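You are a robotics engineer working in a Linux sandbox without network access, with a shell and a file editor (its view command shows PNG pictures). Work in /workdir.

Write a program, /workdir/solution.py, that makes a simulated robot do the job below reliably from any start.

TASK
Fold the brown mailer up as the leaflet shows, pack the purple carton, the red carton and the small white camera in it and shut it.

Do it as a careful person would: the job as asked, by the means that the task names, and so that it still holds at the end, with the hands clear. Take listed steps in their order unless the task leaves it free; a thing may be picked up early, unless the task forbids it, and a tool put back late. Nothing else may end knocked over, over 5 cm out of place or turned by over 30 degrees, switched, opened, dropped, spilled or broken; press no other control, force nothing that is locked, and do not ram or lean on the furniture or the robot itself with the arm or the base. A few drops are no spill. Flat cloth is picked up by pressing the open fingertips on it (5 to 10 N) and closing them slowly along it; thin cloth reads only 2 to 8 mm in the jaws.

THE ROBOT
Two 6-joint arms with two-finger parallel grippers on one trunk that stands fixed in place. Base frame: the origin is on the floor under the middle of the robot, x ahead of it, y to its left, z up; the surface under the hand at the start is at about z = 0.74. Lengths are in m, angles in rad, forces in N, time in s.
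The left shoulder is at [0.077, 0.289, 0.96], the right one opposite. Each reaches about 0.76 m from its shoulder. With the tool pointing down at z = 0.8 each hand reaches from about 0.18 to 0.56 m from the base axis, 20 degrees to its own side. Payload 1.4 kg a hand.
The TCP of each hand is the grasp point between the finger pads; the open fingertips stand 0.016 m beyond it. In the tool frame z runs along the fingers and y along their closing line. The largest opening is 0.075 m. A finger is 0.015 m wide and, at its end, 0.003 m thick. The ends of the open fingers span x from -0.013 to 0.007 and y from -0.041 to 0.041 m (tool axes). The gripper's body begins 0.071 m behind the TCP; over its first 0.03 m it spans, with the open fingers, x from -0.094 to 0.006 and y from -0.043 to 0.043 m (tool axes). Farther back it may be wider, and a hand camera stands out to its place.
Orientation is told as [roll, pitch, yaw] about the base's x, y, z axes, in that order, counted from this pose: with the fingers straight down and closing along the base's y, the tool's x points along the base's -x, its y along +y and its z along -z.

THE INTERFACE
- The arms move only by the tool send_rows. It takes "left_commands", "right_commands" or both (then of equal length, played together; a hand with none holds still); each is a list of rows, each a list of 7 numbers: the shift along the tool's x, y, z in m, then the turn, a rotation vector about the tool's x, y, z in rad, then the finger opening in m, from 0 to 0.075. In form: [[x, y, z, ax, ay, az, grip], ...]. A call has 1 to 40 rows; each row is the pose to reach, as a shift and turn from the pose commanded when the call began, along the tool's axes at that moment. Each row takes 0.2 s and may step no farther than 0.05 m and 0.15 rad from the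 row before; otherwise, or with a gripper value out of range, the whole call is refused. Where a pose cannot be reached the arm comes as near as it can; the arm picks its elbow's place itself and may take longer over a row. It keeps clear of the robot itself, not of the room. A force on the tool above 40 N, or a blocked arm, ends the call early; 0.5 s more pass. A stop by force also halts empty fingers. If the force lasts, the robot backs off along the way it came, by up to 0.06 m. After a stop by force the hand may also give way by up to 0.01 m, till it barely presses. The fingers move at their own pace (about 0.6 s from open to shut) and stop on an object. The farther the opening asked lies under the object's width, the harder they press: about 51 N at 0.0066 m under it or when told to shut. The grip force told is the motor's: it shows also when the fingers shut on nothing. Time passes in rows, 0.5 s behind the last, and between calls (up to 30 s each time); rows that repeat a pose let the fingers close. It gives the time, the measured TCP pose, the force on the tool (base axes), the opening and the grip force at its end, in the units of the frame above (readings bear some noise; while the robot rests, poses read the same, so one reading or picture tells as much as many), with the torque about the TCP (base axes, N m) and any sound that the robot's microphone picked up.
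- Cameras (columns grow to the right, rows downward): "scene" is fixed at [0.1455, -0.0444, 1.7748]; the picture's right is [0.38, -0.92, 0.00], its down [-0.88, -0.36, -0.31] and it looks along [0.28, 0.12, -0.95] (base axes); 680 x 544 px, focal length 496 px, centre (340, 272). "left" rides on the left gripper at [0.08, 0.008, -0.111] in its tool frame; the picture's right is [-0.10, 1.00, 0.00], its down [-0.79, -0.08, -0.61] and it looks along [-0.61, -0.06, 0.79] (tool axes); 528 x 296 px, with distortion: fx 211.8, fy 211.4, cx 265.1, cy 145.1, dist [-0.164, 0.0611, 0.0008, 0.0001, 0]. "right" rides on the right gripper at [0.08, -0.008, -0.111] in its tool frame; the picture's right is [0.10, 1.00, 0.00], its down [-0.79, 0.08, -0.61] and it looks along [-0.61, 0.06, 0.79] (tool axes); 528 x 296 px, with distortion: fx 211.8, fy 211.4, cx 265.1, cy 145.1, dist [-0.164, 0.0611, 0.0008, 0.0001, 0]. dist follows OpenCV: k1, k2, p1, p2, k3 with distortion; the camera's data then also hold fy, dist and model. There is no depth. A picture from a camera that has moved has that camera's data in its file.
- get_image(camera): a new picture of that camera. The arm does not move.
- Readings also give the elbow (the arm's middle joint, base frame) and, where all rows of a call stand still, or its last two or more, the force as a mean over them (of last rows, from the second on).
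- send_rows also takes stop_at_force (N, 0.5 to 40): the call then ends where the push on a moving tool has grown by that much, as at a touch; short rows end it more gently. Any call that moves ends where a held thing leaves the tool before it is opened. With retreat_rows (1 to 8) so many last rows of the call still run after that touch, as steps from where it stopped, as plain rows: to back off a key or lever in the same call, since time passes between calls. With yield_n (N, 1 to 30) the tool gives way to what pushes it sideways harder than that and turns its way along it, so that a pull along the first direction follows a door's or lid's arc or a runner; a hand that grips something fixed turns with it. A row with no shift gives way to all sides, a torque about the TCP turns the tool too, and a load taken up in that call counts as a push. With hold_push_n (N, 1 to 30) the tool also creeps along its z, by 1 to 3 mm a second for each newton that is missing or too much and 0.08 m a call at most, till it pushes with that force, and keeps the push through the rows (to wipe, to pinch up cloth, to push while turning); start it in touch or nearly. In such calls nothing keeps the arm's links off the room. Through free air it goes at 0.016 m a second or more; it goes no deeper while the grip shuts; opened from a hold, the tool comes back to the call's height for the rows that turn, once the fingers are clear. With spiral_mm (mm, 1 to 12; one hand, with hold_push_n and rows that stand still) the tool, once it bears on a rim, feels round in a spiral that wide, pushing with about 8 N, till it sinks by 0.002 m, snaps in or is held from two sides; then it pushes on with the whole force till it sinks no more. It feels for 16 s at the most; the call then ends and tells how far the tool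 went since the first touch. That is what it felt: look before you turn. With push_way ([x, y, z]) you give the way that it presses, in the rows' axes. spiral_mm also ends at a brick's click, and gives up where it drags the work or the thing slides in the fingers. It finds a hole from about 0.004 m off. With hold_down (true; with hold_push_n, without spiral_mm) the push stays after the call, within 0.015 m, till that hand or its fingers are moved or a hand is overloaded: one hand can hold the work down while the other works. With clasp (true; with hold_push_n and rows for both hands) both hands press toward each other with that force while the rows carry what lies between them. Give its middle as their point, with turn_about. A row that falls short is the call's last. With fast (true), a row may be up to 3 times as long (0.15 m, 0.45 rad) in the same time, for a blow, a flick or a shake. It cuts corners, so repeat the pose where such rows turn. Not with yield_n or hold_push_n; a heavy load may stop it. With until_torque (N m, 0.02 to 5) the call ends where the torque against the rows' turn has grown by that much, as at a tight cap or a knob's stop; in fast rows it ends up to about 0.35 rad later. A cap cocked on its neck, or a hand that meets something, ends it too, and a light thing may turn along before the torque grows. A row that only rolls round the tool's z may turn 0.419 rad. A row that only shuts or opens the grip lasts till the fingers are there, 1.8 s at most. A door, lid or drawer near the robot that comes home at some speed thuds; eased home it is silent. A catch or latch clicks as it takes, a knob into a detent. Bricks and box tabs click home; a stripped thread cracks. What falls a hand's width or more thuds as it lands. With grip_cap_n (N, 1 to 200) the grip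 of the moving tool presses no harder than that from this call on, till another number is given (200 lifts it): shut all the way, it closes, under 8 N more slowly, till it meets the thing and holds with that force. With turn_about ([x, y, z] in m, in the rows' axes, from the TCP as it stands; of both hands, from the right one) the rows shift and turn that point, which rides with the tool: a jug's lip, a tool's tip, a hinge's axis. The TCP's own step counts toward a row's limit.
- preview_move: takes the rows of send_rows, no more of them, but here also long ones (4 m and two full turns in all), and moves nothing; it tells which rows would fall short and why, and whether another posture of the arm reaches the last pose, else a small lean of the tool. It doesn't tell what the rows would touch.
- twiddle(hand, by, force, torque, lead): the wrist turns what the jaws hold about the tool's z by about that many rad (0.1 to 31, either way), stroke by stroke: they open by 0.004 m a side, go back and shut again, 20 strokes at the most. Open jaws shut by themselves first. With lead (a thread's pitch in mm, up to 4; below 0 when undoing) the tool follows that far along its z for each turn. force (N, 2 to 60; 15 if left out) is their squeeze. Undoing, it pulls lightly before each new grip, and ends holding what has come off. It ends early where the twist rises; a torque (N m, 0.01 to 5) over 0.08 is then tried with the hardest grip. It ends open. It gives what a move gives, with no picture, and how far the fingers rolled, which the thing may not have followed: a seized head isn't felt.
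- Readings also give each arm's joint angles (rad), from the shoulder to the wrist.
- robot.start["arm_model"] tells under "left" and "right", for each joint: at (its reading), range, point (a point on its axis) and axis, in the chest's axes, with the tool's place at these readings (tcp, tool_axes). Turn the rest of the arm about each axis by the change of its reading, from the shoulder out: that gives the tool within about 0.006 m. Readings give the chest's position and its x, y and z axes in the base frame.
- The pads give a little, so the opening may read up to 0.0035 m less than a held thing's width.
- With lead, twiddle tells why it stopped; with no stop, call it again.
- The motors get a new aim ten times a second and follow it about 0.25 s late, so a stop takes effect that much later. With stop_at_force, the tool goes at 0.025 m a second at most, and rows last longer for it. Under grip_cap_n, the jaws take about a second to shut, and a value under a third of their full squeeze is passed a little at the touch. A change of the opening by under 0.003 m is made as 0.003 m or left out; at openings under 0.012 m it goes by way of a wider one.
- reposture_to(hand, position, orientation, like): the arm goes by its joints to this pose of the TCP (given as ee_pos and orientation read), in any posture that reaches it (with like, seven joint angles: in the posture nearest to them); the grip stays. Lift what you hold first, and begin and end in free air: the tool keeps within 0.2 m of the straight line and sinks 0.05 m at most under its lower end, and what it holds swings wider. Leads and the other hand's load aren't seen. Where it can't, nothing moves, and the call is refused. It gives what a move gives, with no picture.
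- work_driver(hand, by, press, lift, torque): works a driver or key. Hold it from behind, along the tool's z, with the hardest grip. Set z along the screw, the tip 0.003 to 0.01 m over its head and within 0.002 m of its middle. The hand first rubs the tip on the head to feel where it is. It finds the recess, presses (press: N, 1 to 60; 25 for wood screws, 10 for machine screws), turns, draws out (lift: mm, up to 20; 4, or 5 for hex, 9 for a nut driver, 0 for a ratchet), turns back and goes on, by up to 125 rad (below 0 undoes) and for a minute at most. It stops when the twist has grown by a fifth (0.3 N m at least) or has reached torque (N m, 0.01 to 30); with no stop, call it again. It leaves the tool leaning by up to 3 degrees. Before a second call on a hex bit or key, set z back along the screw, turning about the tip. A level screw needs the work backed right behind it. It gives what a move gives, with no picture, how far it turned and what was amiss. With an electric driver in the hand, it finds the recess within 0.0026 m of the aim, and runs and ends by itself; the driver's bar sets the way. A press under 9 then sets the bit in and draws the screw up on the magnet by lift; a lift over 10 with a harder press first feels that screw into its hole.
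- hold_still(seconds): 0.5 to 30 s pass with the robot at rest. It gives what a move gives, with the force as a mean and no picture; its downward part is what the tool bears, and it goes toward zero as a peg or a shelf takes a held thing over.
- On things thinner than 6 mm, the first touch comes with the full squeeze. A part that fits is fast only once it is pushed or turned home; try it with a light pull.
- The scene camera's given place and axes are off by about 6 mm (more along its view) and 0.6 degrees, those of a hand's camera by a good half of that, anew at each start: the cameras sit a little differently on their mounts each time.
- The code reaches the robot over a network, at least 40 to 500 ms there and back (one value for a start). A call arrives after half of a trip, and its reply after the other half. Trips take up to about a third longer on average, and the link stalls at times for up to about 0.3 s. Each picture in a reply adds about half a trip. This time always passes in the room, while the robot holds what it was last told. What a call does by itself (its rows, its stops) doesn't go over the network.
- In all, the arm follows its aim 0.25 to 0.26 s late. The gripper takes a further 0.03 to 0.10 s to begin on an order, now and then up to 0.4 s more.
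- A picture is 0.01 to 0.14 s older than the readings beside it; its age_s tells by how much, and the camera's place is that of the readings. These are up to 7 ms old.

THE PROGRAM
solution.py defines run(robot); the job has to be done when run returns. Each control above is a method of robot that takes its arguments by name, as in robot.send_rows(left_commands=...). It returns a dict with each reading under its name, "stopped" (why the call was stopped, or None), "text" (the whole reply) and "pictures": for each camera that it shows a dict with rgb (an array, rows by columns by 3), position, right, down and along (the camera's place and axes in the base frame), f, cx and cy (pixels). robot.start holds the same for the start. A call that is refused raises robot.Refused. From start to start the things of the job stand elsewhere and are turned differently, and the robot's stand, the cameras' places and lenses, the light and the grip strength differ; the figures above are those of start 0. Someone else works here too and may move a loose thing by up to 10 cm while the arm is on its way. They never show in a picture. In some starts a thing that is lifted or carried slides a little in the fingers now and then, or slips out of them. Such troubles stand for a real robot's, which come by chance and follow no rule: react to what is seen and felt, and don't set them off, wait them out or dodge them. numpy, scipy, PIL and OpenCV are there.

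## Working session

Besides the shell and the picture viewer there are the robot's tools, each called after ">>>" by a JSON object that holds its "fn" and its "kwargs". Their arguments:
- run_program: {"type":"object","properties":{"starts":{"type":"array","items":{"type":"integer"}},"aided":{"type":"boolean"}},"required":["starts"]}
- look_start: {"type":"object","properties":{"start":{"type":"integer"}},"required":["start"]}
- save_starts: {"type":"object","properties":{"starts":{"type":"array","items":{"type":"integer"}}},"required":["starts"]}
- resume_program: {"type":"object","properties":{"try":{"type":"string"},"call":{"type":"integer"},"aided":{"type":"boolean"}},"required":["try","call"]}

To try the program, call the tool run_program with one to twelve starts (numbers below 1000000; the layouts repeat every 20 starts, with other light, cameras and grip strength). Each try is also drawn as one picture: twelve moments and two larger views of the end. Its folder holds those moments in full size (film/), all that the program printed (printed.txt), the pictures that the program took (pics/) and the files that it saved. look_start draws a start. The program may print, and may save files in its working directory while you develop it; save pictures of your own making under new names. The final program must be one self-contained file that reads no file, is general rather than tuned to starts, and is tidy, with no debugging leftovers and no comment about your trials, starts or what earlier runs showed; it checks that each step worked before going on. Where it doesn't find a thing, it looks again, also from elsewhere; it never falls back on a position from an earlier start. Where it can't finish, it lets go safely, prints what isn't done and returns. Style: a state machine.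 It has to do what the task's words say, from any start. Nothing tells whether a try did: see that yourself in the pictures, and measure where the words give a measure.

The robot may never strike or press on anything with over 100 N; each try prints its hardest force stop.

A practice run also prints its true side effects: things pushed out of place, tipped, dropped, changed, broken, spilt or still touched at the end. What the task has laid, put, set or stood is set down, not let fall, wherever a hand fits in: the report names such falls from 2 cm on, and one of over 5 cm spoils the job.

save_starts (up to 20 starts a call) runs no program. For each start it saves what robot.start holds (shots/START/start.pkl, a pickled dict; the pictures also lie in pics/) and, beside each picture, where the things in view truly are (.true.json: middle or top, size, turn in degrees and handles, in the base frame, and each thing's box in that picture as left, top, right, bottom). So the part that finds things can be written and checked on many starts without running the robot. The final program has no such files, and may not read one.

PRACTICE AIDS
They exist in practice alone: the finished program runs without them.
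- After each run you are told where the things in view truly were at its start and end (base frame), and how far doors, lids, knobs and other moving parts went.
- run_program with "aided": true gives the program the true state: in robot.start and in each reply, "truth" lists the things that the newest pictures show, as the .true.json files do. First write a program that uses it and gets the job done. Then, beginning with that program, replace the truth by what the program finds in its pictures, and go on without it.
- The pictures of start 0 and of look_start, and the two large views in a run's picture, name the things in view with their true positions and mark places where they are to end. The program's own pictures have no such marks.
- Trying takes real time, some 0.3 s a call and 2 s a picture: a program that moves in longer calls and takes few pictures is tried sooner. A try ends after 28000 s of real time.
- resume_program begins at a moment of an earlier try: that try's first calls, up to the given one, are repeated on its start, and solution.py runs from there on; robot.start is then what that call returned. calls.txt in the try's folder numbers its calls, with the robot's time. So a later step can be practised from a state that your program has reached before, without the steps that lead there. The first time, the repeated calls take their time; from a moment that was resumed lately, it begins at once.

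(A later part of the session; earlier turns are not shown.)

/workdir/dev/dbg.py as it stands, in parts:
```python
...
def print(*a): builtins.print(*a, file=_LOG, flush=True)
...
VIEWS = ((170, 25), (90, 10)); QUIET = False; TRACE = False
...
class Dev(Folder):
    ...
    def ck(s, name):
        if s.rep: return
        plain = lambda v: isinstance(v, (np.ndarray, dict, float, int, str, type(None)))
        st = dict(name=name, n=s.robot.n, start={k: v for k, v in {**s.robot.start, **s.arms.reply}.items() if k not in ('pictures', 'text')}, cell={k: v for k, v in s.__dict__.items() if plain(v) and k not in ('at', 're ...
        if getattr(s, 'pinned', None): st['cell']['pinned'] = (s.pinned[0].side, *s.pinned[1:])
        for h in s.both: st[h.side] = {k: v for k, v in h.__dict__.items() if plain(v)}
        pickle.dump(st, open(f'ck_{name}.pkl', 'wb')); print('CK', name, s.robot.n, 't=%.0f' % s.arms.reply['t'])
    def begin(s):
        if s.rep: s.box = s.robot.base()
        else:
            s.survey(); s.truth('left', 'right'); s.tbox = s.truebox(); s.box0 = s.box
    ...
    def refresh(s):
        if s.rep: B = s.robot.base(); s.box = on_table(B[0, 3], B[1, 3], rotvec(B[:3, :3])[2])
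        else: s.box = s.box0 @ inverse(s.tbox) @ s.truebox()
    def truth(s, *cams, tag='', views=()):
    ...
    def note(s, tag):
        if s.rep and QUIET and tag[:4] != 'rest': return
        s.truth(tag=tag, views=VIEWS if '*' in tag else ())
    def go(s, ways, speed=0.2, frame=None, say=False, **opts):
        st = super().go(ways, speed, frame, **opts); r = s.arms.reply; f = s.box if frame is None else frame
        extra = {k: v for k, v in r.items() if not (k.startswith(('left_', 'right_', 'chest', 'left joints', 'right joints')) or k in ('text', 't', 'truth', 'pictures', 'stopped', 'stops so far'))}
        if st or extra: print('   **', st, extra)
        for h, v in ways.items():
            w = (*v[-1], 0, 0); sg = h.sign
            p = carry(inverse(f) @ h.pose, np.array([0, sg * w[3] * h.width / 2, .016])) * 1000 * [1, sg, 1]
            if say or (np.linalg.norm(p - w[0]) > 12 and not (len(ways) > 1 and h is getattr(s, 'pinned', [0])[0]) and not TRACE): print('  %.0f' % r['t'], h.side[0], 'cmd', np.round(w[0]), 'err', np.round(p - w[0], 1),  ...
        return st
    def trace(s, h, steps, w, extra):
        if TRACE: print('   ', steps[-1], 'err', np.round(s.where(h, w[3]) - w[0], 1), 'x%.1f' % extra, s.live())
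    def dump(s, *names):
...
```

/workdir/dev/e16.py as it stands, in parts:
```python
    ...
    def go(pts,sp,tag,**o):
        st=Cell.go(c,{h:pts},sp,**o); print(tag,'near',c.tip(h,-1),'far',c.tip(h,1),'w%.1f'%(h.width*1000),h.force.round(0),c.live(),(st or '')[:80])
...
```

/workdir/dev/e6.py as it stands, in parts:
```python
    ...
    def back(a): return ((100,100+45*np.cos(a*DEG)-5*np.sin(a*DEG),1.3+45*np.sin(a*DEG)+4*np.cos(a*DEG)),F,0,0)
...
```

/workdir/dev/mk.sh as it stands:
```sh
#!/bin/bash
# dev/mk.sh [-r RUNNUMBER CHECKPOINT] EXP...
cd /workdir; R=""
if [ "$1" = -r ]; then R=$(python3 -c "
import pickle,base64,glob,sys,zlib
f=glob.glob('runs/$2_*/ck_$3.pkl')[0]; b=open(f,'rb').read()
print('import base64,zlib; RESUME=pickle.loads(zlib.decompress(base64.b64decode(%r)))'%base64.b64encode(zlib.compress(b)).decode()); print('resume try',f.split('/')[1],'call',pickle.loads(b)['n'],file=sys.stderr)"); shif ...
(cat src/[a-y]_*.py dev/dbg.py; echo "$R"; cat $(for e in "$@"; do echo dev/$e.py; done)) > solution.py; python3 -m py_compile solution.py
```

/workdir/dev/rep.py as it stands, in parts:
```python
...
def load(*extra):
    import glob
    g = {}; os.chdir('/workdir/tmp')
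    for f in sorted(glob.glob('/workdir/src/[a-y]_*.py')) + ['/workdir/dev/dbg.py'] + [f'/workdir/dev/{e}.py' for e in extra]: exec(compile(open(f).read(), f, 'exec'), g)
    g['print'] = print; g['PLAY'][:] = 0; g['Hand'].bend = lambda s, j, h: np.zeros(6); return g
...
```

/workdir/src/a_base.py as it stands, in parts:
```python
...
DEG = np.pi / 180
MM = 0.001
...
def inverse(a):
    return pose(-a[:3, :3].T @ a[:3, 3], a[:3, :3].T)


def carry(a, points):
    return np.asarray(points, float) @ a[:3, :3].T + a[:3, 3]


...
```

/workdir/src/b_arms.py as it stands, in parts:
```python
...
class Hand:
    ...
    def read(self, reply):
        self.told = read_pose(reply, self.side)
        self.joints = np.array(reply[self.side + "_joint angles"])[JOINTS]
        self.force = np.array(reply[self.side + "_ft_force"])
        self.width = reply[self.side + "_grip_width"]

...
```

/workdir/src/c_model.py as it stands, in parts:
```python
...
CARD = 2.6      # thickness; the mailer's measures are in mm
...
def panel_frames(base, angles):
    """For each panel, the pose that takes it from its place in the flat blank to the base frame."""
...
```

```bash
cd /workdir
cat > src/f_steps.py <<'EOF'


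# ---------------------------------------------------------------- folding

PRESS = 22      # N with which one hand holds the mailer down
AHEAD, OUT, UP = np.eye(3)


def resistance(angle, length):
    """Torque in N mm that folds a crease of this length, in mm, to an angle."""
    return 1.4 * length * min(angle + 10, 0.44 * angle + 24) * DEG


class Flap:
    """A flap that lies on the table, told for the left side; crease is the point of it next to the working finger."""

    def __init__(self, crease, outward, reach, length, aside):
        self.crease, self.outward = np.array([*crease, 0.0]), outward
        self.reach, self.length, self.aside = reach, length, aside
        self.finger = 1 if outward[1] else -1

    def along(self, angle):
        return self.outward * np.cos(angle * DEG) + UP * np.sin(angle * DEG)

    def onward(self, angle):
        return self.along(angle + 90)

    def spot(self, angle, radius, crease=None):
        """A point on the flap's outer face."""
        crease = self.crease + UP * CARD / 2 if crease is None else crease
        return crease + self.along(angle) * radius - self.onward(angle) * CARD / 2

    def tilt(self, lead, share=0):
        """The tool's angles with a pad facing the flap; lead tilts the fingertip towards the crease."""
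        aside = np.interp(share, (0, 1), self.aside)
        return (aside, lead, 0) if self.finger > 0 else (lead, aside, -90)

    def contact(self, angle, radius, force, crease=None):
        """Way point that bears on the flap: the pad under its edge at first, later the fingertip on its face."""
        share = min(1, angle / 100)
        lead = 10 + 18 * share
        under = self.spot(angle, self.reach, crease) - UP * min(16, 0.013 * self.reach * angle)
        tip = under + np.clip((angle - 45) / 40, 0, 1) * (self.spot(angle, radius, crease) - under)
        slope = min(90 - angle, lead + 22)
        push = self.along(180 - slope) * force / np.sin((slope + angle) * DEG)
        return tip + 2 * UP, self.tilt(lead, min(1, 1.5 * share)), 60 - 38 * share, self.finger, push


FRONT_WALL = Flap((-61.5, 45), -AHEAD, 70.5, 200, (10, 30))
BACK_EAR = Flap((92, 99.7), OUT, 56.3, 66, (12, 20))
INNER_WALL = Flap((-12, 181.5), OUT, 68.5, 116, (18, 22))


class Folder(Cell):
    def pin(self, hand, u, v, angles):
        """Hold the mailer's bottom down with the closed fingers."""
        self.go({hand: [((u, v + 40, 120), angles), ((u, v, 60), angles), ((u, v, 14), angles)]})
        self.pinned = (hand, (u, v, 4), angles, 0, 0, -PRESS * UP)
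        self.go({hand: [self.pinned[1:3], self.pinned[1:]]}, 0.06)

    def unpin(self, *then):
        hand, tip, angles = self.pinned[:3]
        self.go({hand: [(tip, angles), (tip + 25 * UP, angles), *then]})

    def work(self, hand, points, speed, brace=0.55, **options):
        """Move one hand while the other, which holds the mailer, pushes back."""
        holder, *hold, press = self.pinned
        counter = [(*hold, press + brace * np.array(point[4] if len(point) > 4 else (0, 0, 0)) * (-1, 1, 0)) for point in points]
        return self.go({hand: points, holder: counter}, speed, **options)

    def where(self, hand, finger=0):
        """Where a fingertip is on the mailer, told for the left side in mm."""
        return carry(inverse(self.box) @ hand.pose, [0, hand.sign * finger * hand.width / 2, 0.016]) / MM * [1, hand.sign, 1]

    def prise(self, hand, flap, rock=27):
        """Raise a flat flap: one finger stands behind its crease, the other grips its edge and is rocked up."""
        behind = np.clip(68 - flap.reach, -0.5, 5)
        span = min(75, flap.reach + behind + 8)

        def rocked(lead, opening, press=0, height=0):
            return flap.crease - flap.outward * behind + (CARD + height) * UP, flap.tilt(lead), opening, -flap.finger, -press * UP

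        self.go({hand: [rocked(0, span, 0, height) for height in (40, 12)]})
        self.go({hand: [rocked(0, span), rocked(0, span, 16), rocked(3.5, span, 16)]}, 0.06)
        shut = flap.reach - 12
        self.go({hand: [rocked(3.5, shut, 16)] * 2 + [rocked(lead, shut, 16) for lead in (2.5, 1.5, 0, -4, -rock)]}, grip_cap_n=12)
        width = hand.width / MM
        self.trace(hand, ['rocked %.1f' % width], rocked(0, 0), 0)
        wide = min(75, width + 3)
        self.go({hand: [rocked(-rock, wide, 0, 2), rocked(-rock, wide, 0, 6), rocked(4 - rock, 75, 0, 12), rocked(0, 75, 0, 45)]},
                grip_cap_n=200)
        return width > shut + 3

    def get_under(self, hand, flap):
        outside = flap.spot(0, flap.reach + 9)
        self.go({hand: [(outside + z * UP, flap.tilt(9), 60, flap.finger) for z in (45, 12)]})
        self.go({hand: [(outside + 2 * UP, flap.tilt(9), 60, flap.finger)]}, 0.04)

    def drive(self, hand, way, steps, speed=0.08):
        """Follow way(step, extra force), which gives a way point and its direction; the extra force makes up for lag."""
        extra = 0
        for first in range(0, len(steps), 2):
            points, directions = zip(*(way(step, extra) for step in steps[first:first + 2]))
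            self.work(hand, points, speed)
            lag = (points[-1][0] - self.where(hand, points[-1][3])) @ directions[-1]
            extra = np.clip(extra + 0.15 * np.clip(lag, -10, 15), -2, 5)
            self.trace(hand, steps[first:first + 2], points[-1], extra)
        return lag

    def turn_over(self, hand, flap, last, force=0):
        """Fold a raised flap over to an angle, from which it springs back to about a right angle."""
        radius = flap.reach - 14

        def way(angle, extra):
            return flap.contact(angle, radius, resistance(angle, flap.length) / (radius + 4) + extra), flap.onward(angle)

        self.get_under(hand, flap)
        self.drive(hand, way, np.linspace(12, last, round(last / 22) * 2))
        if force:
            self.work(hand, [flap.contact(last, radius, force)], 0.08)
        self.note("over*")
        clear = flap.contact(70, radius, 0)
        self.work(hand, [flap.contact(angle, radius, 0) for angle in np.linspace(last, 70, 5)[1:]]
                  + [(clear[0] + 8 * flap.outward + 40 * UP, *clear[1:])], 0.14)

    def fold_front_ear(self, hand):
        """One finger backs the front wall while the other sweeps the ear round and closes on it."""
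        angles = (0, 18, -90)

        def sweep(angle, push=0.0):
            c, s = np.cos(angle * DEG), np.sin(angle * DEG)
            return (-64, 99.7 + 36 * c, 42), angles, max(3 + 36 * s, 17 * (angle > 90)), -1, (push * max(c, 0), -push * s, 0)

        self.go({hand: [((-92, 136, z), angles, 0, -1) for z in (100, 42)]})
        self.work(hand, [sweep(angle, 1 + angle / 60) for angle in range(0, 180, 20)] + [sweep(175)] * 3, 0.08)
        self.note("ear*")
        self.work(hand, [((-64, 64, 42), angles, 45, -1), ((-66, 95, 42), angles, 45, -1), ((-68, 112, 45), angles, 45, -1),
                         ((-68, 118, 100), angles, 45, -1)], 0.12)

    def roll_side(self, hand):
        """Raise a side flap, roll its inner wall over the ears and pinch it home."""
        flap, radius = INNER_WALL, 48

        def crease(outer, roll):
            return np.array([flap.crease[0], 103.5, CARD / 2]) + 71 * flap.along(outer) + 7 * flap.along(outer + roll / 2)

        def way(angle, extra):
            outer = np.interp(angle, (10, 40, 75, 110, 143, 167), (0, 20, 45, 70, 88, 92))
            force = np.interp(angle, (10, 40, 143, 190), (0.6, 1.0, 2.0, 2.8)) + extra
            tip, angles, opening, finger, push = flap.contact(angle, radius, force, crease(outer, angle - outer))
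            late = np.clip((angle - 110) / 80, 0, 1)
            return ((tip, (angles[0], angles[1] - 22 * late, 0), opening * max(0, 1 - 2 * late), finger, push - late * OUT),
                    flap.onward(angle))

        def straddle(angle, back, force):
            tip = flap.spot(angle, radius, crease(90, angle - 90))
            return tip, (flap.aside[1], 0, 0), back - tip[1], -1, -UP * force * max(0, -np.cos(angle * DEG))

        self.get_under(hand, flap)
        self.drive(hand, way, np.linspace(12, 186, 14))
        self.note("flat*")
        self.work(hand, [straddle(186, 122, 3)], 0.08)
        self.note("open")
        self.work(hand, [straddle(200, 120, 3), straddle(215, 108, 3), straddle(230, 105, 3)], 0.08)
        self.note("half*")
        self.work(hand, [straddle(angle, 105, 3) for angle in (245, 258, 270)], 0.08)
        self.note("down*")
        self.work(hand, [((flap.crease[0], 100, 25), (flap.aside[1], 0, 0), 0)], 0.08, rest=2)
        self.note("pinched*")
EOF
cat > dev/r4.py <<'EOF'
SETUP=dict(box=(.375,.04,0),angles={'front':79}); FIRST=0; VIEWS=((200,30),); TRACE=False
def run(robot):
    c=Dev(robot); c.begin(); h,o=c.both[::-1] if FIRST else c.both
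    c.go({h:[((0,170,150),(0,20,-60),60)],o:[((0,150,150),(0,20,0),0)]})
    c.pin(o,10,25,(0,35,0)); c.go({h:[((-100,135,120),(0,18,-90),0,-1)]})
    c.fold_front_ear(h); c.note('rest*'); c.refresh()
    c.go({h:[((-12,190,100),(18,0,0),75,-1)]})
    print(c.prise(h,INNER_WALL)); c.note('set*'); c.refresh(); c.roll_side(h)
EOF
python3 dev/rep.py r4 0.04,TRACE=1 0.13,FIRST=1 | cut -c1-230
```

```text
== 0.04,TRACE=1
ear*     box 375 39 z-0 yaw 0 | front=95[79..95] lFE=10[-0..24] | Lfin+/lFE:16 lFE/louter:18 Lfin+/front:17
rest*     box 377 40 z-0 yaw -1 | front=77[77..107] lFE=9[9..13] | Rtip+/base:30 Lfin+/front:15 Lfin+/lFE:10 lFE/louter:22 Ltip+/lFE:4
    rocked 62.4 err [-0.4  3.5  3.8] x0.0     box 377 40 z-0 yaw -1 | linner=30[-0..30] | Ltip-/ltop:12 Ltip-/linner:27 Ltip+/table:22 Ltip+/linner:18
True
set*     box 377 40 z-0 yaw -1 | linner=4[4..30] | Ltip+/linner:19 Ltip-/linner:21
    25.384615384615387 err [-1.2  3.  -0.5] x0.3     box 377 40 z-0 yaw -1 | louter=4 ltop=6[-1..6] linner=11[4..11] | Ltip+/table:1 Ltip+/linner:2 lFE/louter:1 !Lfin+~tray=8
    52.15384615384615 err [ 2.3 -6.   3. ] x-0.7     box 377 40 z-0 yaw -1 | ltop=11[6..28] linner=13[11..27] | Ltip+/linner:2 lFE/louter:3
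    78.92307692307692 err [ 0.1 -3.   1.2] x-1.2     box 377 40 z-0 yaw -1 |  | 
    105.6923076923077 err [-0.3 -1.6  1. ] x-1.4     box 377 40 z-0 yaw -1 |  | 
    132.46153846153845 err [-0.8 -2.5  0.3] x-1.6     box 377 40 z-0 yaw -1 |  | 
    159.23076923076923 err [-1.  -3.6  0.2] x-1.8     box 377 40 z-0 yaw -1 |  | 
    186.0 err [-1.5 -3.8 -0.8] x-1.9     box 377 40 z-0 yaw -1 |  | 
flat*     box 377 40 z-0 yaw -1 |  | 
open     box 377 40 z-0 yaw -1 |  | 
half*     box 377 40 z-0 yaw -1 |  | 
down*     box 377 40 z-0 yaw -1 |  | 
pinched*     box 377 40 z-0 yaw -1 |  | 
== 0.13,FIRST=1
  13 r cmd [-64.  64.  42.] err [-14.3  67.4   4.3] F [-6.1 18.   8.8] w 16.8
ear*     box 375 130 z-0 yaw 0 | front=94[79..95] rFE=24[-0..24] | Rfin+/rFE:13 rFE/router:18
rest*     box 376 130 z-0 yaw 1 | front=78[78..95] rFE=5[5..28] | rFE/router:16 Rfin+/rFE:16 Rtip+/rFE:5
False
set*     box 376 130 z-0 yaw 1 | rinner=1[-0..29] | Rtip-/rtop:13 Rtip-/rinner:26 Rtip+/table:19 Rtip+/rinner:13
flat*     box 376 130 z-0 yaw 1 |  | Rtip+/table:3 !Rfin+~shirts=12
  38 r cmd [-12.  50.  73.] err [ -8.1   9.7 -13.5] F [ 4.6 -8.  -0.7] w 71.6
open     box 376 130 z-0 yaw 1 |  | 
half*     box 376 130 z-0 yaw 1 |  | 
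down*     box 376 130 z-0 yaw 1 |  | 
pinched*     box 376 130 z-0 yaw 1 |  | 
```

View /workdir/tmp/a.png

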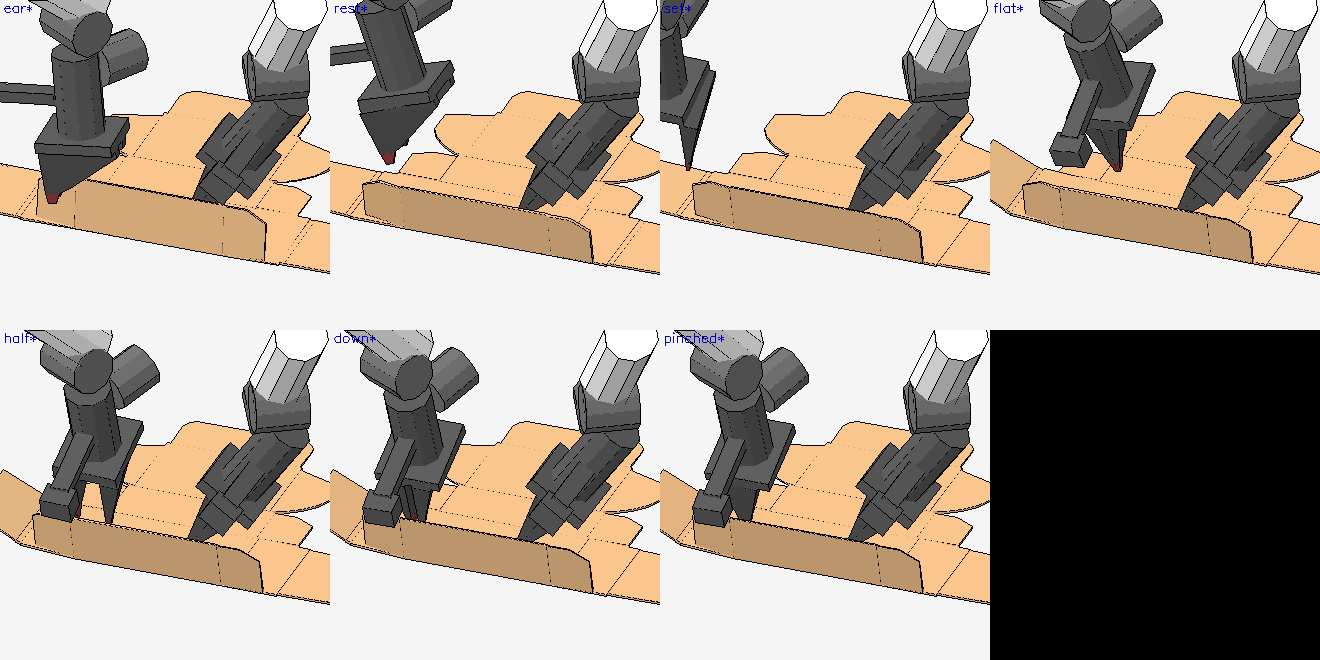

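```bash
cd /workdir && python3 - <<'EOF'
s=open('src/f_steps.py').read()
a=s.index('    def fold_front_ear('); b=s.index('    def roll_side(')
s=s[:a]+'''    def fold_front_ear(self, hand, wall=78):
        """Pinch a front ear from above and turn it right round, so that it springs back to about a right angle."""

        def hold(angle, opening, wall, height=0):
            ear = panel_frames(np.eye(4), {"front": wall, "left front ear": angle})["left front ear"]
            return carry(ear, np.array([-106, 135, CARD / 2]) * MM) / MM + height * UP, (6, 0, min(64, 90 - angle)), opening

        self.go({hand: [hold(0, 36, wall, 60), hold(0, 36, wall)]})
        self.work(hand, [hold(20, 0, wall + 4)], 0.05, grip_cap_n=20, rest=1)
        self.trace(hand, ['grip %.1f' % (hand.width * 1000)], (*hold(20, 0, wall + 4), 0), 0)
        self.work(hand, [hold(angle, 0, 84) for angle in range(40, 161, 20)], 0.2)
        self.note("ear*")
        self.work(hand, [hold(angle, 0, 85) for angle in (130, 100)] + [hold(85, 24, 85), hold(85, 24, 85, 55)], 0.2)

'''+s[b:]
s=s.replace("rocked(0, span, 16), rocked(3.5, span, 16)]","rocked(0, span, 20), rocked(touch, span, 20)]").replace("[rocked(3.5, shut, 16)] * 2 + [rocked(lead, shut, 16) for lead in (2.5, 1.5, 0, -4, -rock)]}, grip_cap_n=12)","[rocked(touch, shut, 20)] * 2 + [rocked(lead, shut, 20) for lead in (2, 1, 0, -4, -rock)]}, grip_cap_n=10)")
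s=s.replace("rocked(0, 75, 0, 45)]},\n                grip_cap_n=200)","rocked(0, 75, 0, 45)]})").replace("        span = min(75, flap.reach + behind + 8)\n","        span = min(75, flap.reach + behind + 8)\n        touch = CARD / span / DEG + 0.8\n")
s=s.replace("(flap.aside[1], 0, 0), 0)], 0.08, rest=2)","(flap.aside[1], 0, 0), 0)], 0.08, rest=2, grip_cap_n=30)")
open('src/f_steps.py','w').write(s)
EOF
sed -i 's/c.go({h:\[((-100,135,120),(0,18,-90),0,-1)\]})/c.go({h:[((-70,145,120),(6,0,0),36)]})/' dev/r4.py
python3 dev/rep.py r4 0.04,TRACE=1 0.13,FIRST=1 | cut -c1-230
```

```text
== 0.04,TRACE=1
    grip 2.5 err [ 3.6 -0.5  0. ] x0.0     box 375 40 z-0 yaw 0 | front=83[76..83] lFE=26[-0..26] | Ltip+/lFE:10 Ltip-/lFE:12 Lfin+/lFE:12 Lfin-/lFE:1
ear*     box 375 40 z-0 yaw 0 | lFE=158[26..158] | Ltip+/lFE:6 Lfin+/lFE:4 Ltip-/lFE:4 Lfin-/lFE:7 Lfin-/front:2
rest*     box 375 40 z-0 yaw 0 | front=80[80..84] lFE=84[84..158] | Lfin-/front:2 Ltip+/lFE:7 Lfin+/lFE:4 Ltip-/lFE:5 Lfin-/lFE:7
    rocked 64.7 err [-1.   1.5  2.6] x0.0     box 375 40 z-0 yaw 0 | linner=30[-0..30] | Ltip-/ltop:17 Ltip-/linner:19 Ltip+/table:17 Ltip+/linner:17 !Lcam~shelf=6
True
set*     box 375 40 z-0 yaw 0 | linner=10[10..30] | Ltip-/ltop:3 Ltip+/linner:16 Ltip-/linner:22
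    25.384615384615387 err [-0.7  1.  -0.1] x0.1     box 375 40 z-0 yaw 0 | louter=8[0..8] ltop=3 | Ltip+/table:1 Ltip+/linner:1 !Lfin+~tray=8
    52.15384615384615 err [-0.4  0.4  0.6] x0.1     box 375 40 z-0 yaw 0 | louter=20[8..20] ltop=16[3..16] linner=21[10..21] | Ltip+/linner:2
    78.92307692307692 err [-0.1 -1.9  1.6] x-0.3     box 375 40 z-0 yaw 0 | louter=37[20..37] ltop=28[16..28] linner=27[21..27] | Ltip+/linner:1
    105.6923076923077 err [-0.  -1.4  1. ] x-0.4     box 375 40 z-0 yaw 0 | louter=56[37..56] ltop=32 | Ltip+/linner:2
    132.46153846153845 err [-0.2 -1.1  0.3] x-0.5     box 375 40 z-0 yaw 0 | louter=71[56..71] ltop=39[32..39] linner=30 | Ltip+/linner:2 lFE/louter:1
    159.23076923076923 err [-0.6 -1.6  0.4] x-0.5     box 375 40 z-0 yaw 0 | louter=76[71..76] ltop=49[39..49] linner=39[30..39] | lFE/louter:1 Ltip+/linner:11 Ltip-/linner:9
    186.0 err [-0.4 -3.5  4.2] x0.1     box 375 40 z-0 yaw 0 | lFE=92[85..92] louter=79 ltop=53[49..55] linner=48[39..48] | lFE/louter:1 Ltip+/linner:5 Ltip-/linner:1 lFE/linner:15
flat*     box 375 40 z-0 yaw 0 |  | 
open     box 375 40 z-0 yaw 0 | lFE=80[80..92] louter=29[29..79] ltop=54[47..55] linner=57[48..58] | lFE/linner:20 Ltip+/linner:8 lFE/louter:3
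half*     box 375 40 z-0 yaw 0 | lFE=90[80..91] louter=20[20..30] ltop=77[54..77] linner=77[57..77] | Ltip+/linner:5 lFE/linner:3
down*     box 375 40 z-0 yaw 0 | lFE=90 louter=19 ltop=83[77..83] linner=83[77..83] | lFE/linner:4 Ltip+/linner:5 Ltip-/lFE:0
pinched*     box 375 40 z-0 yaw 0 |  | lFE/linner:2 Ltip-/lFE:3 Lfin-/lFE:7 Ltip+/linner:4 Ltip+/lFE:6 Lfin+/lFE:3
== 0.13,FIRST=1
ear*     box 374 130 z-0 yaw -0 | front=83[76..84] rFE=158[-0..158] | Rtip+/rFE:12 Rtip-/rFE:12 Rfin+/rFE:14 Rfin-/rFE:7 Rfin-/front:2
rest*     box 374 130 z-0 yaw -0 | front=80[80..84] rFE=84[84..158] | Rfin-/front:2 Rtip-/rFE:4 Rfin-/rFE:7 Rtip+/rFE:7 Rfin+/rFE:4
True
set*     box 374 130 z-0 yaw -0 | rinner=8[-0..30] | Rtip-/rtop:16 Rtip-/rinner:27 Rtip+/table:17 Rtip+/rinner:16 !Rcam~shelf=6
flat*     box 374 130 z-0 yaw -0 | rFE=90[83..90] router=77[0..77] rtop=55[-1..56] rinner=47[8..47] | Rtip+/table:3 Rtip+/rinner:9 rFE/router:1 Rtip-/rinner:8 rFE/rinner:16
open     box 374 130 z-0 yaw -0 | rFE=78[78..90] router=21[21..77] rtop=57[51..59] rinner=58[47..59] | rFE/rinner:15 Rtip+/rinner:8 rFE/router:2
half*     box 374 130 z-0 yaw -0 | rFE=89[78..89] router=19 rtop=77[57..77] rinner=79[58..79] | Rtip+/rinner:3 rFE/rinner:1
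down*     box 374 130 z-0 yaw -0 | rtop=82[77..82] rinner=84[79..84] | rFE/rinner:2 Rtip+/rinner:4 Rtip-/rFE:1
pinched*     box 374 130 z-0 yaw -0 |  | rFE/rinner:5 Rtip-/rFE:4 Rtip+/rinner:5 Rfin-/rFE:10 Rtip+/rFE:8 Rfin+/rFE:3
```

```bash
cd /workdir && python3 - <<'EOF'
s=open('src/f_steps.py').read()
a=s.index('    def roll_side(')
s=s[:a]+'''    def roll_side(self, hand):
        """Raise a side flap, roll its inner wall over the ears and pinch it home."""
        flap, radius = INNER_WALL, 45
        u = flap.crease[0]

        def crease(outer, roll):
            return np.array([u, 103.5, CARD / 2]) + 71 * flap.along(outer) + 7 * flap.along(outer + roll / 2)

        def lift(angle, extra):
            outer = np.interp(angle, (10, 25, 105), (0, 8, 52))
            return flap.contact(angle, 60, 0.5 + angle / 100 + extra, crease(outer, angle - outer)), flap.onward(angle)

        def straddle(angle, extra=0.0):
            """The inner fingertip bears on the inner wall; the outer one comes to back the outer wall."""
            outer, lead, opening, inward, down = (np.interp(angle, (30, 49, 85, 120, 150, 172, 200, 230, 270), row) for row in (
                (16, 27, 50, 72, 88, 92, 91, 90, 90), (33, 33, 33, 33, 33, 30, 19, 9, 0), (0, 0, 30, 55, 61, 60, 53, 38, 10),
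                (0, 0.5, 1.3, 1.6, 1.5, 1.2, 1, 1.5, 2.7), (0, -0.5, -0.3, 0.5, 1.5, 2.5, 3, 2.5, 0)))
            tip = flap.spot(angle, radius, crease(outer, angle - outer)) + 3 * OUT * (angle < 130)
            direction = flap.onward(min(angle, 190))
            return (tip, (22, lead, 0), opening, -1, -inward * OUT - down * UP + extra * direction), direction

        self.get_under(hand, flap)
        self.drive(hand, lift, np.linspace(12, 105, 8))
        back = lift(35, -0.8)[0]
        self.work(hand, [lift(angle, -1)[0] for angle in (80, 55)] + [(back[0] + 22 * OUT + 20 * UP, back[1], 50, 1)], 0.14)
        self.note("raised*")
        start = straddle(30)[0]
        self.work(hand, [(start[0] + 12 * OUT + 25 * UP, *start[1:4]), start], 0.14)
        self.drive(hand, straddle, (49, 67, 85, 103, 120, 135, 150, 162))
        self.note("flat*")
        self.drive(hand, straddle, (172, 186, 200, 215), grip_cap_n=30)
        self.note("half*")
        self.work(hand, [straddle(angle)[0] for angle in (230, 245, 258, 270)], 0.08)
        self.note("down*")
        self.work(hand, [((u, 100, 27), (22, 0, 0), 0, 0, -2.7 * OUT)], 0.08, rest=2)
        self.note("pinched*")
'''
s=s.replace("def drive(self, hand, way, steps, speed=0.08):","def drive(self, hand, way, steps, speed=0.08, **options):").replace("self.work(hand, points, speed)\n","self.work(hand, points, speed, **options)\n")
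open('src/f_steps.py','w').write(s)
s=open('dev/dbg.py').read()
s=s.replace("print('   ', steps[-1], 'err'","print('   ', steps[-1] if isinstance(steps[-1], str) else round(steps[-1]), 'err'")
open('dev/dbg.py','w').write(s)
EOF
python3 dev/rep.py r4 0.04,TRACE=1 0.13,FIRST=1 | cut -c1-230 | grep -v 'ear\*\|grip\|rocked'
```

```text
== 0.04,TRACE=1
rest*     box 375 40 z-0 yaw 0 | front=80[80..84] lFE=84[84..158] | Lfin-/front:2 Ltip+/lFE:7 Lfin+/lFE:4 Ltip-/lFE:5 Lfin-/lFE:7
True
set*     box 375 40 z-0 yaw 0 | linner=10[10..30] | Ltip-/ltop:3 Ltip+/linner:16 Ltip-/linner:22
    25 err [-0.3  1.3 -0.1] x0.1     box 375 40 z-0 yaw 0 | louter=7[0..7] ltop=2 | Ltip+/table:1 Ltip+/linner:1 !Lfin+~tray=8
    52 err [-0.   0.8  0.5] x0.2     box 375 40 z-0 yaw 0 | louter=18[7..18] ltop=14[2..14] linner=19[10..19] | Ltip+/linner:2
    78 err [ 0.2 -2.3  1.1] x-0.2     box 375 40 z-0 yaw 0 | louter=38[18..38] ltop=19[14..19] linner=24[19..24] | Ltip+/linner:1
    105 err [ 0.2 -0.5  0.7] x-0.3     box 375 40 z-0 yaw 0 | louter=54[38..54] ltop=25[19..25] | Ltip+/linner:1
raised*     box 375 40 z-0 yaw 0 | louter=24[24..54] ltop=11[11..25] linner=14[14..26] | Ltip+/linner:1 Ltip-/linner:0
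    67 err [-2.   2.5 -0.2] x0.4     box 375 40 z-0 yaw 0 | louter=8[-0..24] ltop=32[7..32] linner=32[11..32] | Ltip-/linner:3 Ltip+/linner:9 !Lrail~teal=6
    103 err [-4.6 -4.   2.6] x-0.1     box 375 40 z-0 yaw 0 | louter=13[8..13] ltop=44[31..44] linner=43[31..43] | Ltip+/linner:3
    135 err [-5.6 -2.6  0.6] x-0.3     box 375 40 z-0 yaw 0 | louter=13 ltop=60[44..60] linner=58[43..58] | Ltip+/linner:3
    162 err [-5.1 -0.3 -1.4] x-0.6     box 375 40 z-0 yaw 0 | louter=17 ltop=71[60..71] linner=68[58..68] | Ltip+/linner:2 Ltip+/lFE:1
flat*     box 375 40 z-0 yaw 0 |  | 
    186 err [-3.7 -0.4 -1.5] x-0.2     box 375 40 z-0 yaw 0 | lFE=89[83..89] ltop=75 linner=75[68..75] | Ltip+/lFE:1 Ltip+/linner:2
    215 err [-1.5 -3.7  1.1] x0.0     box 375 40 z-0 yaw 0 | lFE=92 ltop=78 linner=78 | Ltip+/lFE:1 Ltip+/linner:2
half*     box 375 40 z-0 yaw 0 |  | 
down*     box 375 40 z-0 yaw 0 | lFE=101[92..103] ltop=37[37..80] linner=37[37..80] | Ltip+/lFE:2 Ltip+/linner:3 lFE/linner:2
pinched*     box 375 40 z-0 yaw 0 | lFE=96[96..103] | Ltip+/lFE:5 Lfin+/lFE:13 Lfin-/lFE:15
== 0.13,FIRST=1
rest*     box 374 130 z-0 yaw -0 | front=80[80..84] rFE=84[84..158] | Rfin-/front:2 Rtip-/rFE:4 Rfin-/rFE:7 Rtip+/rFE:7 Rfin+/rFE:4
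True
set*     box 374 130 z-0 yaw -0 | rinner=8[-0..30] | Rtip-/rtop:16 Rtip-/rinner:27 Rtip+/table:17 Rtip+/rinner:16 !Rcam~shelf=6
raised*     box 374 130 z-0 yaw -0 | router=24[0..51] rtop=13[-1..29] rinner=14[8..27] | Rtip+/table:3 Rtip+/rinner:2
  42 r cmd [-12. 221.  45.] err [ 1.3 21.6 -8.3] F [-0.1  8.3  9.7] w -0.0
flat*     box 374 130 z-0 yaw -0 | router=12[-0..24] rtop=15[9..36] rinner=14[10..35] | Rtip-/rinner:7 Rtip+/rinner:9
  48 r cmd [-12.  51.  73.] err [ -8.4   5.9 -12.1] F [-4.7  6.7  1.7] w 56.5
half*     box 374 130 z-0 yaw -0 | rFE=91[83..91] | Rtip+/rFE:1
  51 r cmd [-12.  95.  27.] err [ -1.6 -15.    4. ] F [-5.1  9.2  1.4] w 10.1
down*     box 374 130 z-0 yaw -0 | rFE=103[91..103] | Rtip+/rFE:2 Rfin+/rFE:0
pinched*     box 374 130 z-0 yaw -0 | rFE=95[95..104] | Rtip+/rFE:7 Rfin+/rFE:12 Rfin-/rFE:15 Rtip-/rFE:1
```

```bash
cd /workdir && python3 - <<'EOF'
s=open('src/f_steps.py').read()
s=s.replace("tip = flap.spot(angle, radius, crease(outer, angle - outer)) + 3 * OUT * (angle < 130)","tip = flap.contact(angle, radius, 0, crease(outer, angle - outer))[0] + 3 * OUT * (angle < 130) - 2 * UP")
s=s.replace("""        self.work(hand, [lift(angle, -1)[0] for angle in (80, 55)] + [(back[0] + 22 * OUT + 20 * UP, back[1], 50, 1)], 0.14)
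        self.note("raised*")
        start = straddle(30)[0]
        self.work(hand, [(start[0] + 12 * OUT + 25 * UP, *start[1:4]), start], 0.14)
""","""        self.work(hand, [lift(angle, -1)[0] for angle in (80, 55)] + [((u, 245, z), (22, 15, 0), 45, 1) for z in (80, 112)], 0.14)
        self.note("raised*")
        self.work(hand, [((u, 243, 112), (22, 22, 0), 0), ((u, 238, 72), (22, 30, 0), 0)], 0.14)
""").replace("        back = lift(35, -0.8)[0]\n","")
open('src/f_steps.py','w').write(s)
EOF
python3 dev/rep.py r4 0.04,TRACE=1 0.13,FIRST=1 | cut -c1-230 | grep -v 'ear\*\|grip\|rocked\|rest\|set\|True'
```

```text
== 0.04,TRACE=1
    25 err [-0.3  1.3 -0.1] x0.1     box 375 40 z-0 yaw 0 | louter=7[0..7] ltop=2 | Ltip+/table:1 Ltip+/linner:1 !Lfin+~tray=8
    52 err [-0.   0.8  0.5] x0.2     box 375 40 z-0 yaw 0 | louter=18[7..18] ltop=14[2..14] linner=19[10..19] | Ltip+/linner:2
    78 err [ 0.2 -2.3  1.1] x-0.2     box 375 40 z-0 yaw 0 | louter=38[18..38] ltop=19[14..19] linner=24[19..24] | Ltip+/linner:1
    105 err [ 0.2 -0.5  0.7] x-0.3     box 375 40 z-0 yaw 0 | louter=54[38..54] ltop=25[19..25] | Ltip+/linner:1
raised*     box 375 40 z-0 yaw 0 | louter=28[28..54] ltop=13[13..25] linner=16[16..26] | Ltip+/linner:1
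    67 err [-1.4 -1.7  1.1] x-0.3     box 375 40 z-0 yaw 0 | louter=37[27..37] | Lfin-/linner:1
    103 err [-1.1 -1.3  1.4] x-0.4     box 375 40 z-0 yaw 0 | louter=58[37..58] ltop=25[15..25] linner=25[17..25] | Lfin-/linner:1 Ltip-/linner:2
    135 err [-1.1 -0.9  0.8] x-0.4     box 375 40 z-0 yaw 0 | lFE=85 louter=77[58..77] ltop=34[25..34] linner=28 | Ltip-/linner:2 lFE/louter:1
    162 err [-1.  -0.3  1.6] x-0.2     box 375 40 z-0 yaw 0 | lFE=88 louter=87[77..87] ltop=44[34..44] linner=32[28..32] | lFE/louter:1 Ltip-/linner:2 Ltip+/louter:2
flat*     box 375 40 z-0 yaw 0 |  | 
    186 err [ 0.1  3.4 -1.8] x-0.3     box 375 40 z-0 yaw 0 | lFE=94[88..94] louter=90 ltop=51[43..51] linner=50[32..50] | lFE/louter:1 Ltip+/louter:5 Ltip-/linner:3 lFE/ltop:4 lFE/linner:1
    215 err [ 1.5 -0.9  7.7] x0.8     box 375 40 z-0 yaw 0 | lFE=101[90..101] louter=93[88..93] ltop=45[45..51] linner=72[50..72] | lFE/ltop:17 Ltip+/louter:9 lFE/linner:26 Ltip-/linner:5 lFE/louter:2
half*     box 375 40 z-0 yaw 0 |  | 
down*     box 375 40 z-0 yaw 0 | lFE=89[88..101] louter=89 ltop=44 linner=126[72..126] | lFE/ltop:115 lFE/linner:97 Ltip+/louter:19 Ltip-/linner:14 lFE/louter:5 Lfin+/louter:3
pinched*     box 375 40 z-0 yaw 0 | front=83[79..83] ltop=80[44..80] linner=101[101..131] | lFE/ltop:284 lFE/linner:87 Ltip+/louter:9 Lfin+/louter:30 Ltip-/linner:19 Lfin-/linner:12 LATCHED {'left'}
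== 0.13,FIRST=1
raised*     box 374 130 z-0 yaw -0 | router=26[0..51] rtop=15[-1..29] rinner=15[8..27] | Rtip+/table:3 Rtip+/rinner:2
flat*     box 374 130 z-0 yaw -0 | rFE=88[83..88] router=88[26..88] rtop=40[15..41] rinner=31[15..31] | Rtip-/rinner:3 Rfin-/rinner:3 rFE/router:1 Rtip+/router:4 rFE/rtop:1
half*     box 374 130 z-0 yaw -0 | rFE=100[88..100] router=93[88..93] rtop=46[39..50] rinner=69[31..69] | rFE/rtop:14 Rtip+/router:8 Rtip-/rinner:5 rFE/rinner:22
  51 r cmd [-12.  95.  27.] err [ 5.1 -4.  21.8] F [-6.7 13.7  9.7] w 13.9
down*     box 374 130 z-0 yaw -0 | rFE=89[88..100] router=89 rtop=43 rinner=125[69..125] | rFE/rtop:110 rFE/rinner:95 Rtip+/router:20 Rtip-/rinner:15 rFE/router:6 Rfin+/router:4
  52 r cmd [-12. 100.  27.] err [ 4.4  0.6 19.8] F [-4.9 11.2  9.6] w 9.0
pinched*     box 374 130 z-0 yaw -0 | front=83[79..83] rtop=79[43..79] rinner=101[101..135] | rFE/router:2 rFE/rtop:224 rFE/rinner:93 Rtip+/router:56 Rtip-/rinner:25 Rfin+/router:42 Rfin-/rinner:16 LATCHED {'right'}
```

```bash
cd /workdir && sed -i 's/INNER_WALL = Flap((-12, 181.5), OUT, 68.5, 116, (18, 22))/INNER_WALL = Flap((-12, 181.5), OUT, 68.5, 116, (12, 22))/' src/f_steps.py && cat > dev/e17.py <<'EOF'
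SETUP=dict(box=(.376,-.001,-5),angles={'front':79}); TRACE=True; VIEWS=()
def run(robot):
    c=Dev(robot); h,o=c.both
    if not c.at: c.begin(); c.go({h:[((-90,45,110),(28,30,-90),22)],o:[((0,150,150),(0,20,0),0)]}); c.pin(o,0,15,(0,35,0))
    else: c.go({o:[c.pinned[1:]]})
    c.go({h:[((-80,120,130),(15,15,-50),30),((-70,145,120),(6,0,0),36)]}); c.truth('left','right')
    c.fold_front_ear(h); c.note('rest'); c.refresh(); c.ck('ear')
    c.go({h:[((-12,190,100),(12,0,0),75,-1)]}); c.truth('left')
    if not c.prise(h,INNER_WALL): return
    c.note('set'); c.refresh(); c.ck('set'); c.roll_side(h); c.ck('pinched')
    c.work(h,[((-12,100,27),(22,0,0),24),((-12,100,110),(22,0,0),30)],.1); c.note('free')
EOF
python3 - <<'EOF'
s=open('/workdir/dev/dbg.py').read()
s=s.replace("if st or extra: print('   **', st, extra)","if st or extra: print('   **', (st or '')[:80], extra)")
open('/workdir/dev/dbg.py','w').write(s)
EOF
python3 dev/rep.py e17 0.0 | grep -o '![^ ]*\|TROUBLE.*' | tr '\n' ' '; dev/mk.sh -r 024 front e17
```

```text
!Lfin+~tray=7 resume try 024_start11 call 50
```

>>> {"fn": "resume_program", "kwargs": {"try": "024_start11", "call": 50, "aided": true}}

```text
start 11: the program ran to its end; ended at 104 s after 58 calls; force stops 1, the hardest at 40 N; side effects: mailer is still touched; mailer left inner is still touched; picture: runs/026_start11/film.png
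truly, at the start (base frame, m): brown mailer middle [0.369, 0.002, 0.741], turned -92.0 degrees; purple carton middle [0.495, -0.225, 0.748], turned -86.0 degrees; brown mailer inside top [0.373, 0.002, 0.743], turned -92.0 degrees; red carton middle [0.634, -0.232, 0.748], turned -119.0 degrees; small white camera middle [0.483, 0.225, 0.754], turned -85.0 degrees; brown mailer right wall top middle [0.363, -0.176, 0.741], turned to 0.0 degrees (shut 90.0, open 0.0); brown mailer right inner wall middle [0.362, -0.214, 0.741], turned to 0.0 degrees (shut 90.0, open 0.0); brown mailer left front ear middle [0.277, 0.133, 0.741], turned to -0.0 degrees (shut 90.0, open 0.0); brown mailer right outer wall middle [0.364, -0.137, 0.741], turned to 0.0 degrees (shut 90.0, open 0.0); brown mailer left outer wall middle [0.373, 0.141, 0.741], turned to 0.0 degrees (shut 90.0, open 0.0); brown mailer left wall top middle [0.375, 0.18, 0.741], turned to 0.0 degrees (shut 90.0, open 0.0); brown mailer left inner wall middle [0.376, 0.218, 0.741], turned to 0.0 degrees (shut 90.0, open 0.0); brown mailer right front ear middle [0.269, -0.122, 0.741], turned to -0.0 degrees (shut 90.0, open 0.0); brown mailer right back ear middle [0.46, -0.129, 0.741], turned to 0.0 degrees (shut 90.0, open 0.0); brown mailer front wall middle [0.272, 0.005, 0.741], turned to 0.0 degrees (shut 90.0, open 0.0); travel bottle middle [0.495, -0.32, 0.782], turned -115.0 degrees
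truly, at the end (base frame, m): brown mailer middle [0.402, -0.01, 0.741], turned -90.0 degrees; purple carton middle [0.5, -0.227, 0.748], turned -87.0 degrees; brown mailer inside top [0.406, -0.01, 0.743], turned -90.0 degrees; red carton middle [0.634, -0.232, 0.748], turned -119.0 degrees; small white camera middle [0.49, 0.223, 0.754], turned -87.0 degrees; brown mailer left inner wall middle [0.402, 0.103, 0.852], turned to 19.0 degrees (shut 90.0, open 0.0); brown mailer left wall top middle [0.402, 0.108, 0.815], turned to 1.7 degrees (shut 90.0, open 0.0); brown mailer front wall middle [0.306, -0.01, 0.745], turned to 5.4 degrees (shut 90.0, open 0.0); brown mailer left outer wall middle [0.402, 0.1, 0.776], turned to 78.4 degrees (shut 90.0, open 0.0); brown mailer right outer wall middle [0.403, -0.149, 0.742], turned to 0.0 degrees (shut 90.0, open 0.0); brown mailer right front ear middle [0.307, -0.138, 0.745], turned to 0.0 degrees (shut 90.0, open 0.0); brown mailer back wall middle [0.5, -0.01, 0.742], turned to 0.0 degrees (shut 90.0, open 0.0); brown mailer left front ear middle [0.307, 0.117, 0.745], turned to -0.2 degrees (shut 90.0, open 0.0); brown mailer right wall top middle [0.403, -0.188, 0.742], turned to 0.0 degrees (shut 90.0, open 0.0); brown mailer right back ear middle [0.498, -0.138, 0.742], turned to 0.0 degrees (shut 90.0, open 0.0); brown mailer left back ear middle [0.498, 0.118, 0.742], turned to 0.1 degrees (shut 90.0, open 0.0)
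truly, parts that move: brown mailer right wall top turns from 90 (shut) to 0 (open) degrees: 0 at the start, 0 to 0 on the way, 0 at the end; brown mailer right inner wall turns from 90 (shut) to 0 (open) degrees: 0 at the start, 0 to 0 on the way, 0 at the end; brown mailer left front ear turns from 90 (shut) to 0 (open) degrees: -0 at the start, -0.2 to -0 on the way, -0.2 at the end; brown mailer right outer wall turns from 90 (shut) to 0 (open) degrees: 0 at the start, 0 to 0 on the way, 0 at the end; brown mailer left outer wall turns from 90 (shut) to 0 (open) degrees: 0 at the start, -0.1 to 90.1 on the way, 78.4 at the end; brown mailer left wall top turns from 90 (shut) to 0 (open) degrees: 0 at the start, -1.5 to 13.3 on the way, 1.7 at the end; brown mailer left inner wall turns from 90 (shut) to 0 (open) degrees: 0 at the start, -0.1 to 39.7 on the way, 19 at the end; brown mailer right front ear turns from 90 (shut) to 0 (open) degrees: -0 at the start, -0 to -0 on the way, 0 at the end
```

```bash
cd /workdir && cut -c1-190 $(ls -d runs/* | tail -1)/out.txt
```

```text
    box [0.374, 0.0, 0.742] -94.0 0 front wall=7
    grip 20.1 err [-75.6  18.4 -33.5] x0.0 front=4 box [0.374, 0.001, 0.742] -95.0 t0
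   ** left hand out of reach, approached as far as the arm can: row 12 (row 12: the ar {'left hand out of reach, approached as far as the arm can': 'row 12 (row 12: the arm would meet the ot
ear*    box [0.396, -0.005, 0.743] -89.0 1 front wall=1
   ** left hand out of reach, approached as far as the arm can: row 1 (row 1: the arm  {'left hand out of reach, approached as far as the arm can': 'row 1 (row 1: the arm would meet the othe
rest    box [0.397, -0.006, 0.743] -89.0 1 
CK ear 64 t=63
    box [0.403, -0.014, 0.742] -90.0 0 front wall=5 back wall=-0
   ** stopped in row 3 (left hand): the force on the tool passed its limit at 40 N (th {'stopped in row 3 (left hand)': 'the force on the tool passed its limit at 40 N (the readings are from
    rocked 67.8 err [ 3.3 -8.4  0.7] x0.0 linner=29 front=5 box [0.402, -0.012, 0.742] -90.0 t0
set    box [0.402, -0.01, 0.742] -90.0 0 linner wall=8
CK set 73 t=74
    25 err [ 0.1  1.2 -0.6] x0.2 linner=13 lwall top=2 front=5 louter=4 box [0.402, -0.01, 0.741] -90.0 t0
    52 err [ 0.4  4.1 -0.7] x0.7 linner=25 lwall top=12 front=5 louter=14 box [0.402, -0.01, 0.741] -90.0 t0
    78 err [-0.9 -3.8  2.3] x0.1 linner=28 front=5 lwall top=13 louter=39 box [0.402, -0.01, 0.741] -90.0 t0
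    105 err [ 0.3 -5.   0.6] x-0.6 linner=23 lwall top=10 front=5 louter=65 box [0.402, -0.01, 0.741] -90.0 t0
raised*    box [0.402, -0.01, 0.741] -90.0 0 linner wall=12 lwall top=1 louter wall=29
    67 err [-1.5 -2.8  2.2] x-0.5 linner=13 lwall top=2 front=5 louter=38 box [0.402, -0.01, 0.741] -90.0 t0
    103 err [ 1.8 -1.5  3.7] x-0.6 linner=16 lwall top=4 front=5 louter=49 box [0.402, -0.01, 0.741] -90.0 t0
    135 err [ 0.6  2.5 -3.1] x-0.7 linner=12 lwall top=3 louter=66 front=5 box [0.402, -0.01, 0.741] -90.0 t0
    162 err [-1.4  4.2 -0.2] x-0.5 lwall top=-2 linner=10 louter=79 front=5 box [0.402, -0.01, 0.741] -90.0 t0
flat*    box [0.402, -0.01, 0.741] -90.0 0 
    186 err [-0.1 -0.1  2.1] x0.3 lwall top=2 linner=14 louter=90 front=5 box [0.402, -0.01, 0.741] -90.0 t0
    215 err [ 1.2  2.7 11.6] x2.0 lwall top=6 linner=34 louter=81 front=5 box [0.402, -0.01, 0.741] -90.0 t0
half*    box [0.402, -0.01, 0.741] -90.0 0 
down*    box [0.402, -0.01, 0.741] -90.0 0 lwall top=5 linner wall=38 louter wall=87
pinched*    box [0.402, -0.01, 0.741] -90.0 0 lwall top=3 linner wall=40
CK pinched 104 t=101
free    box [0.402, -0.01, 0.741] -90.0 0 linner wall=19 lwall top=2 louter wall=78
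```

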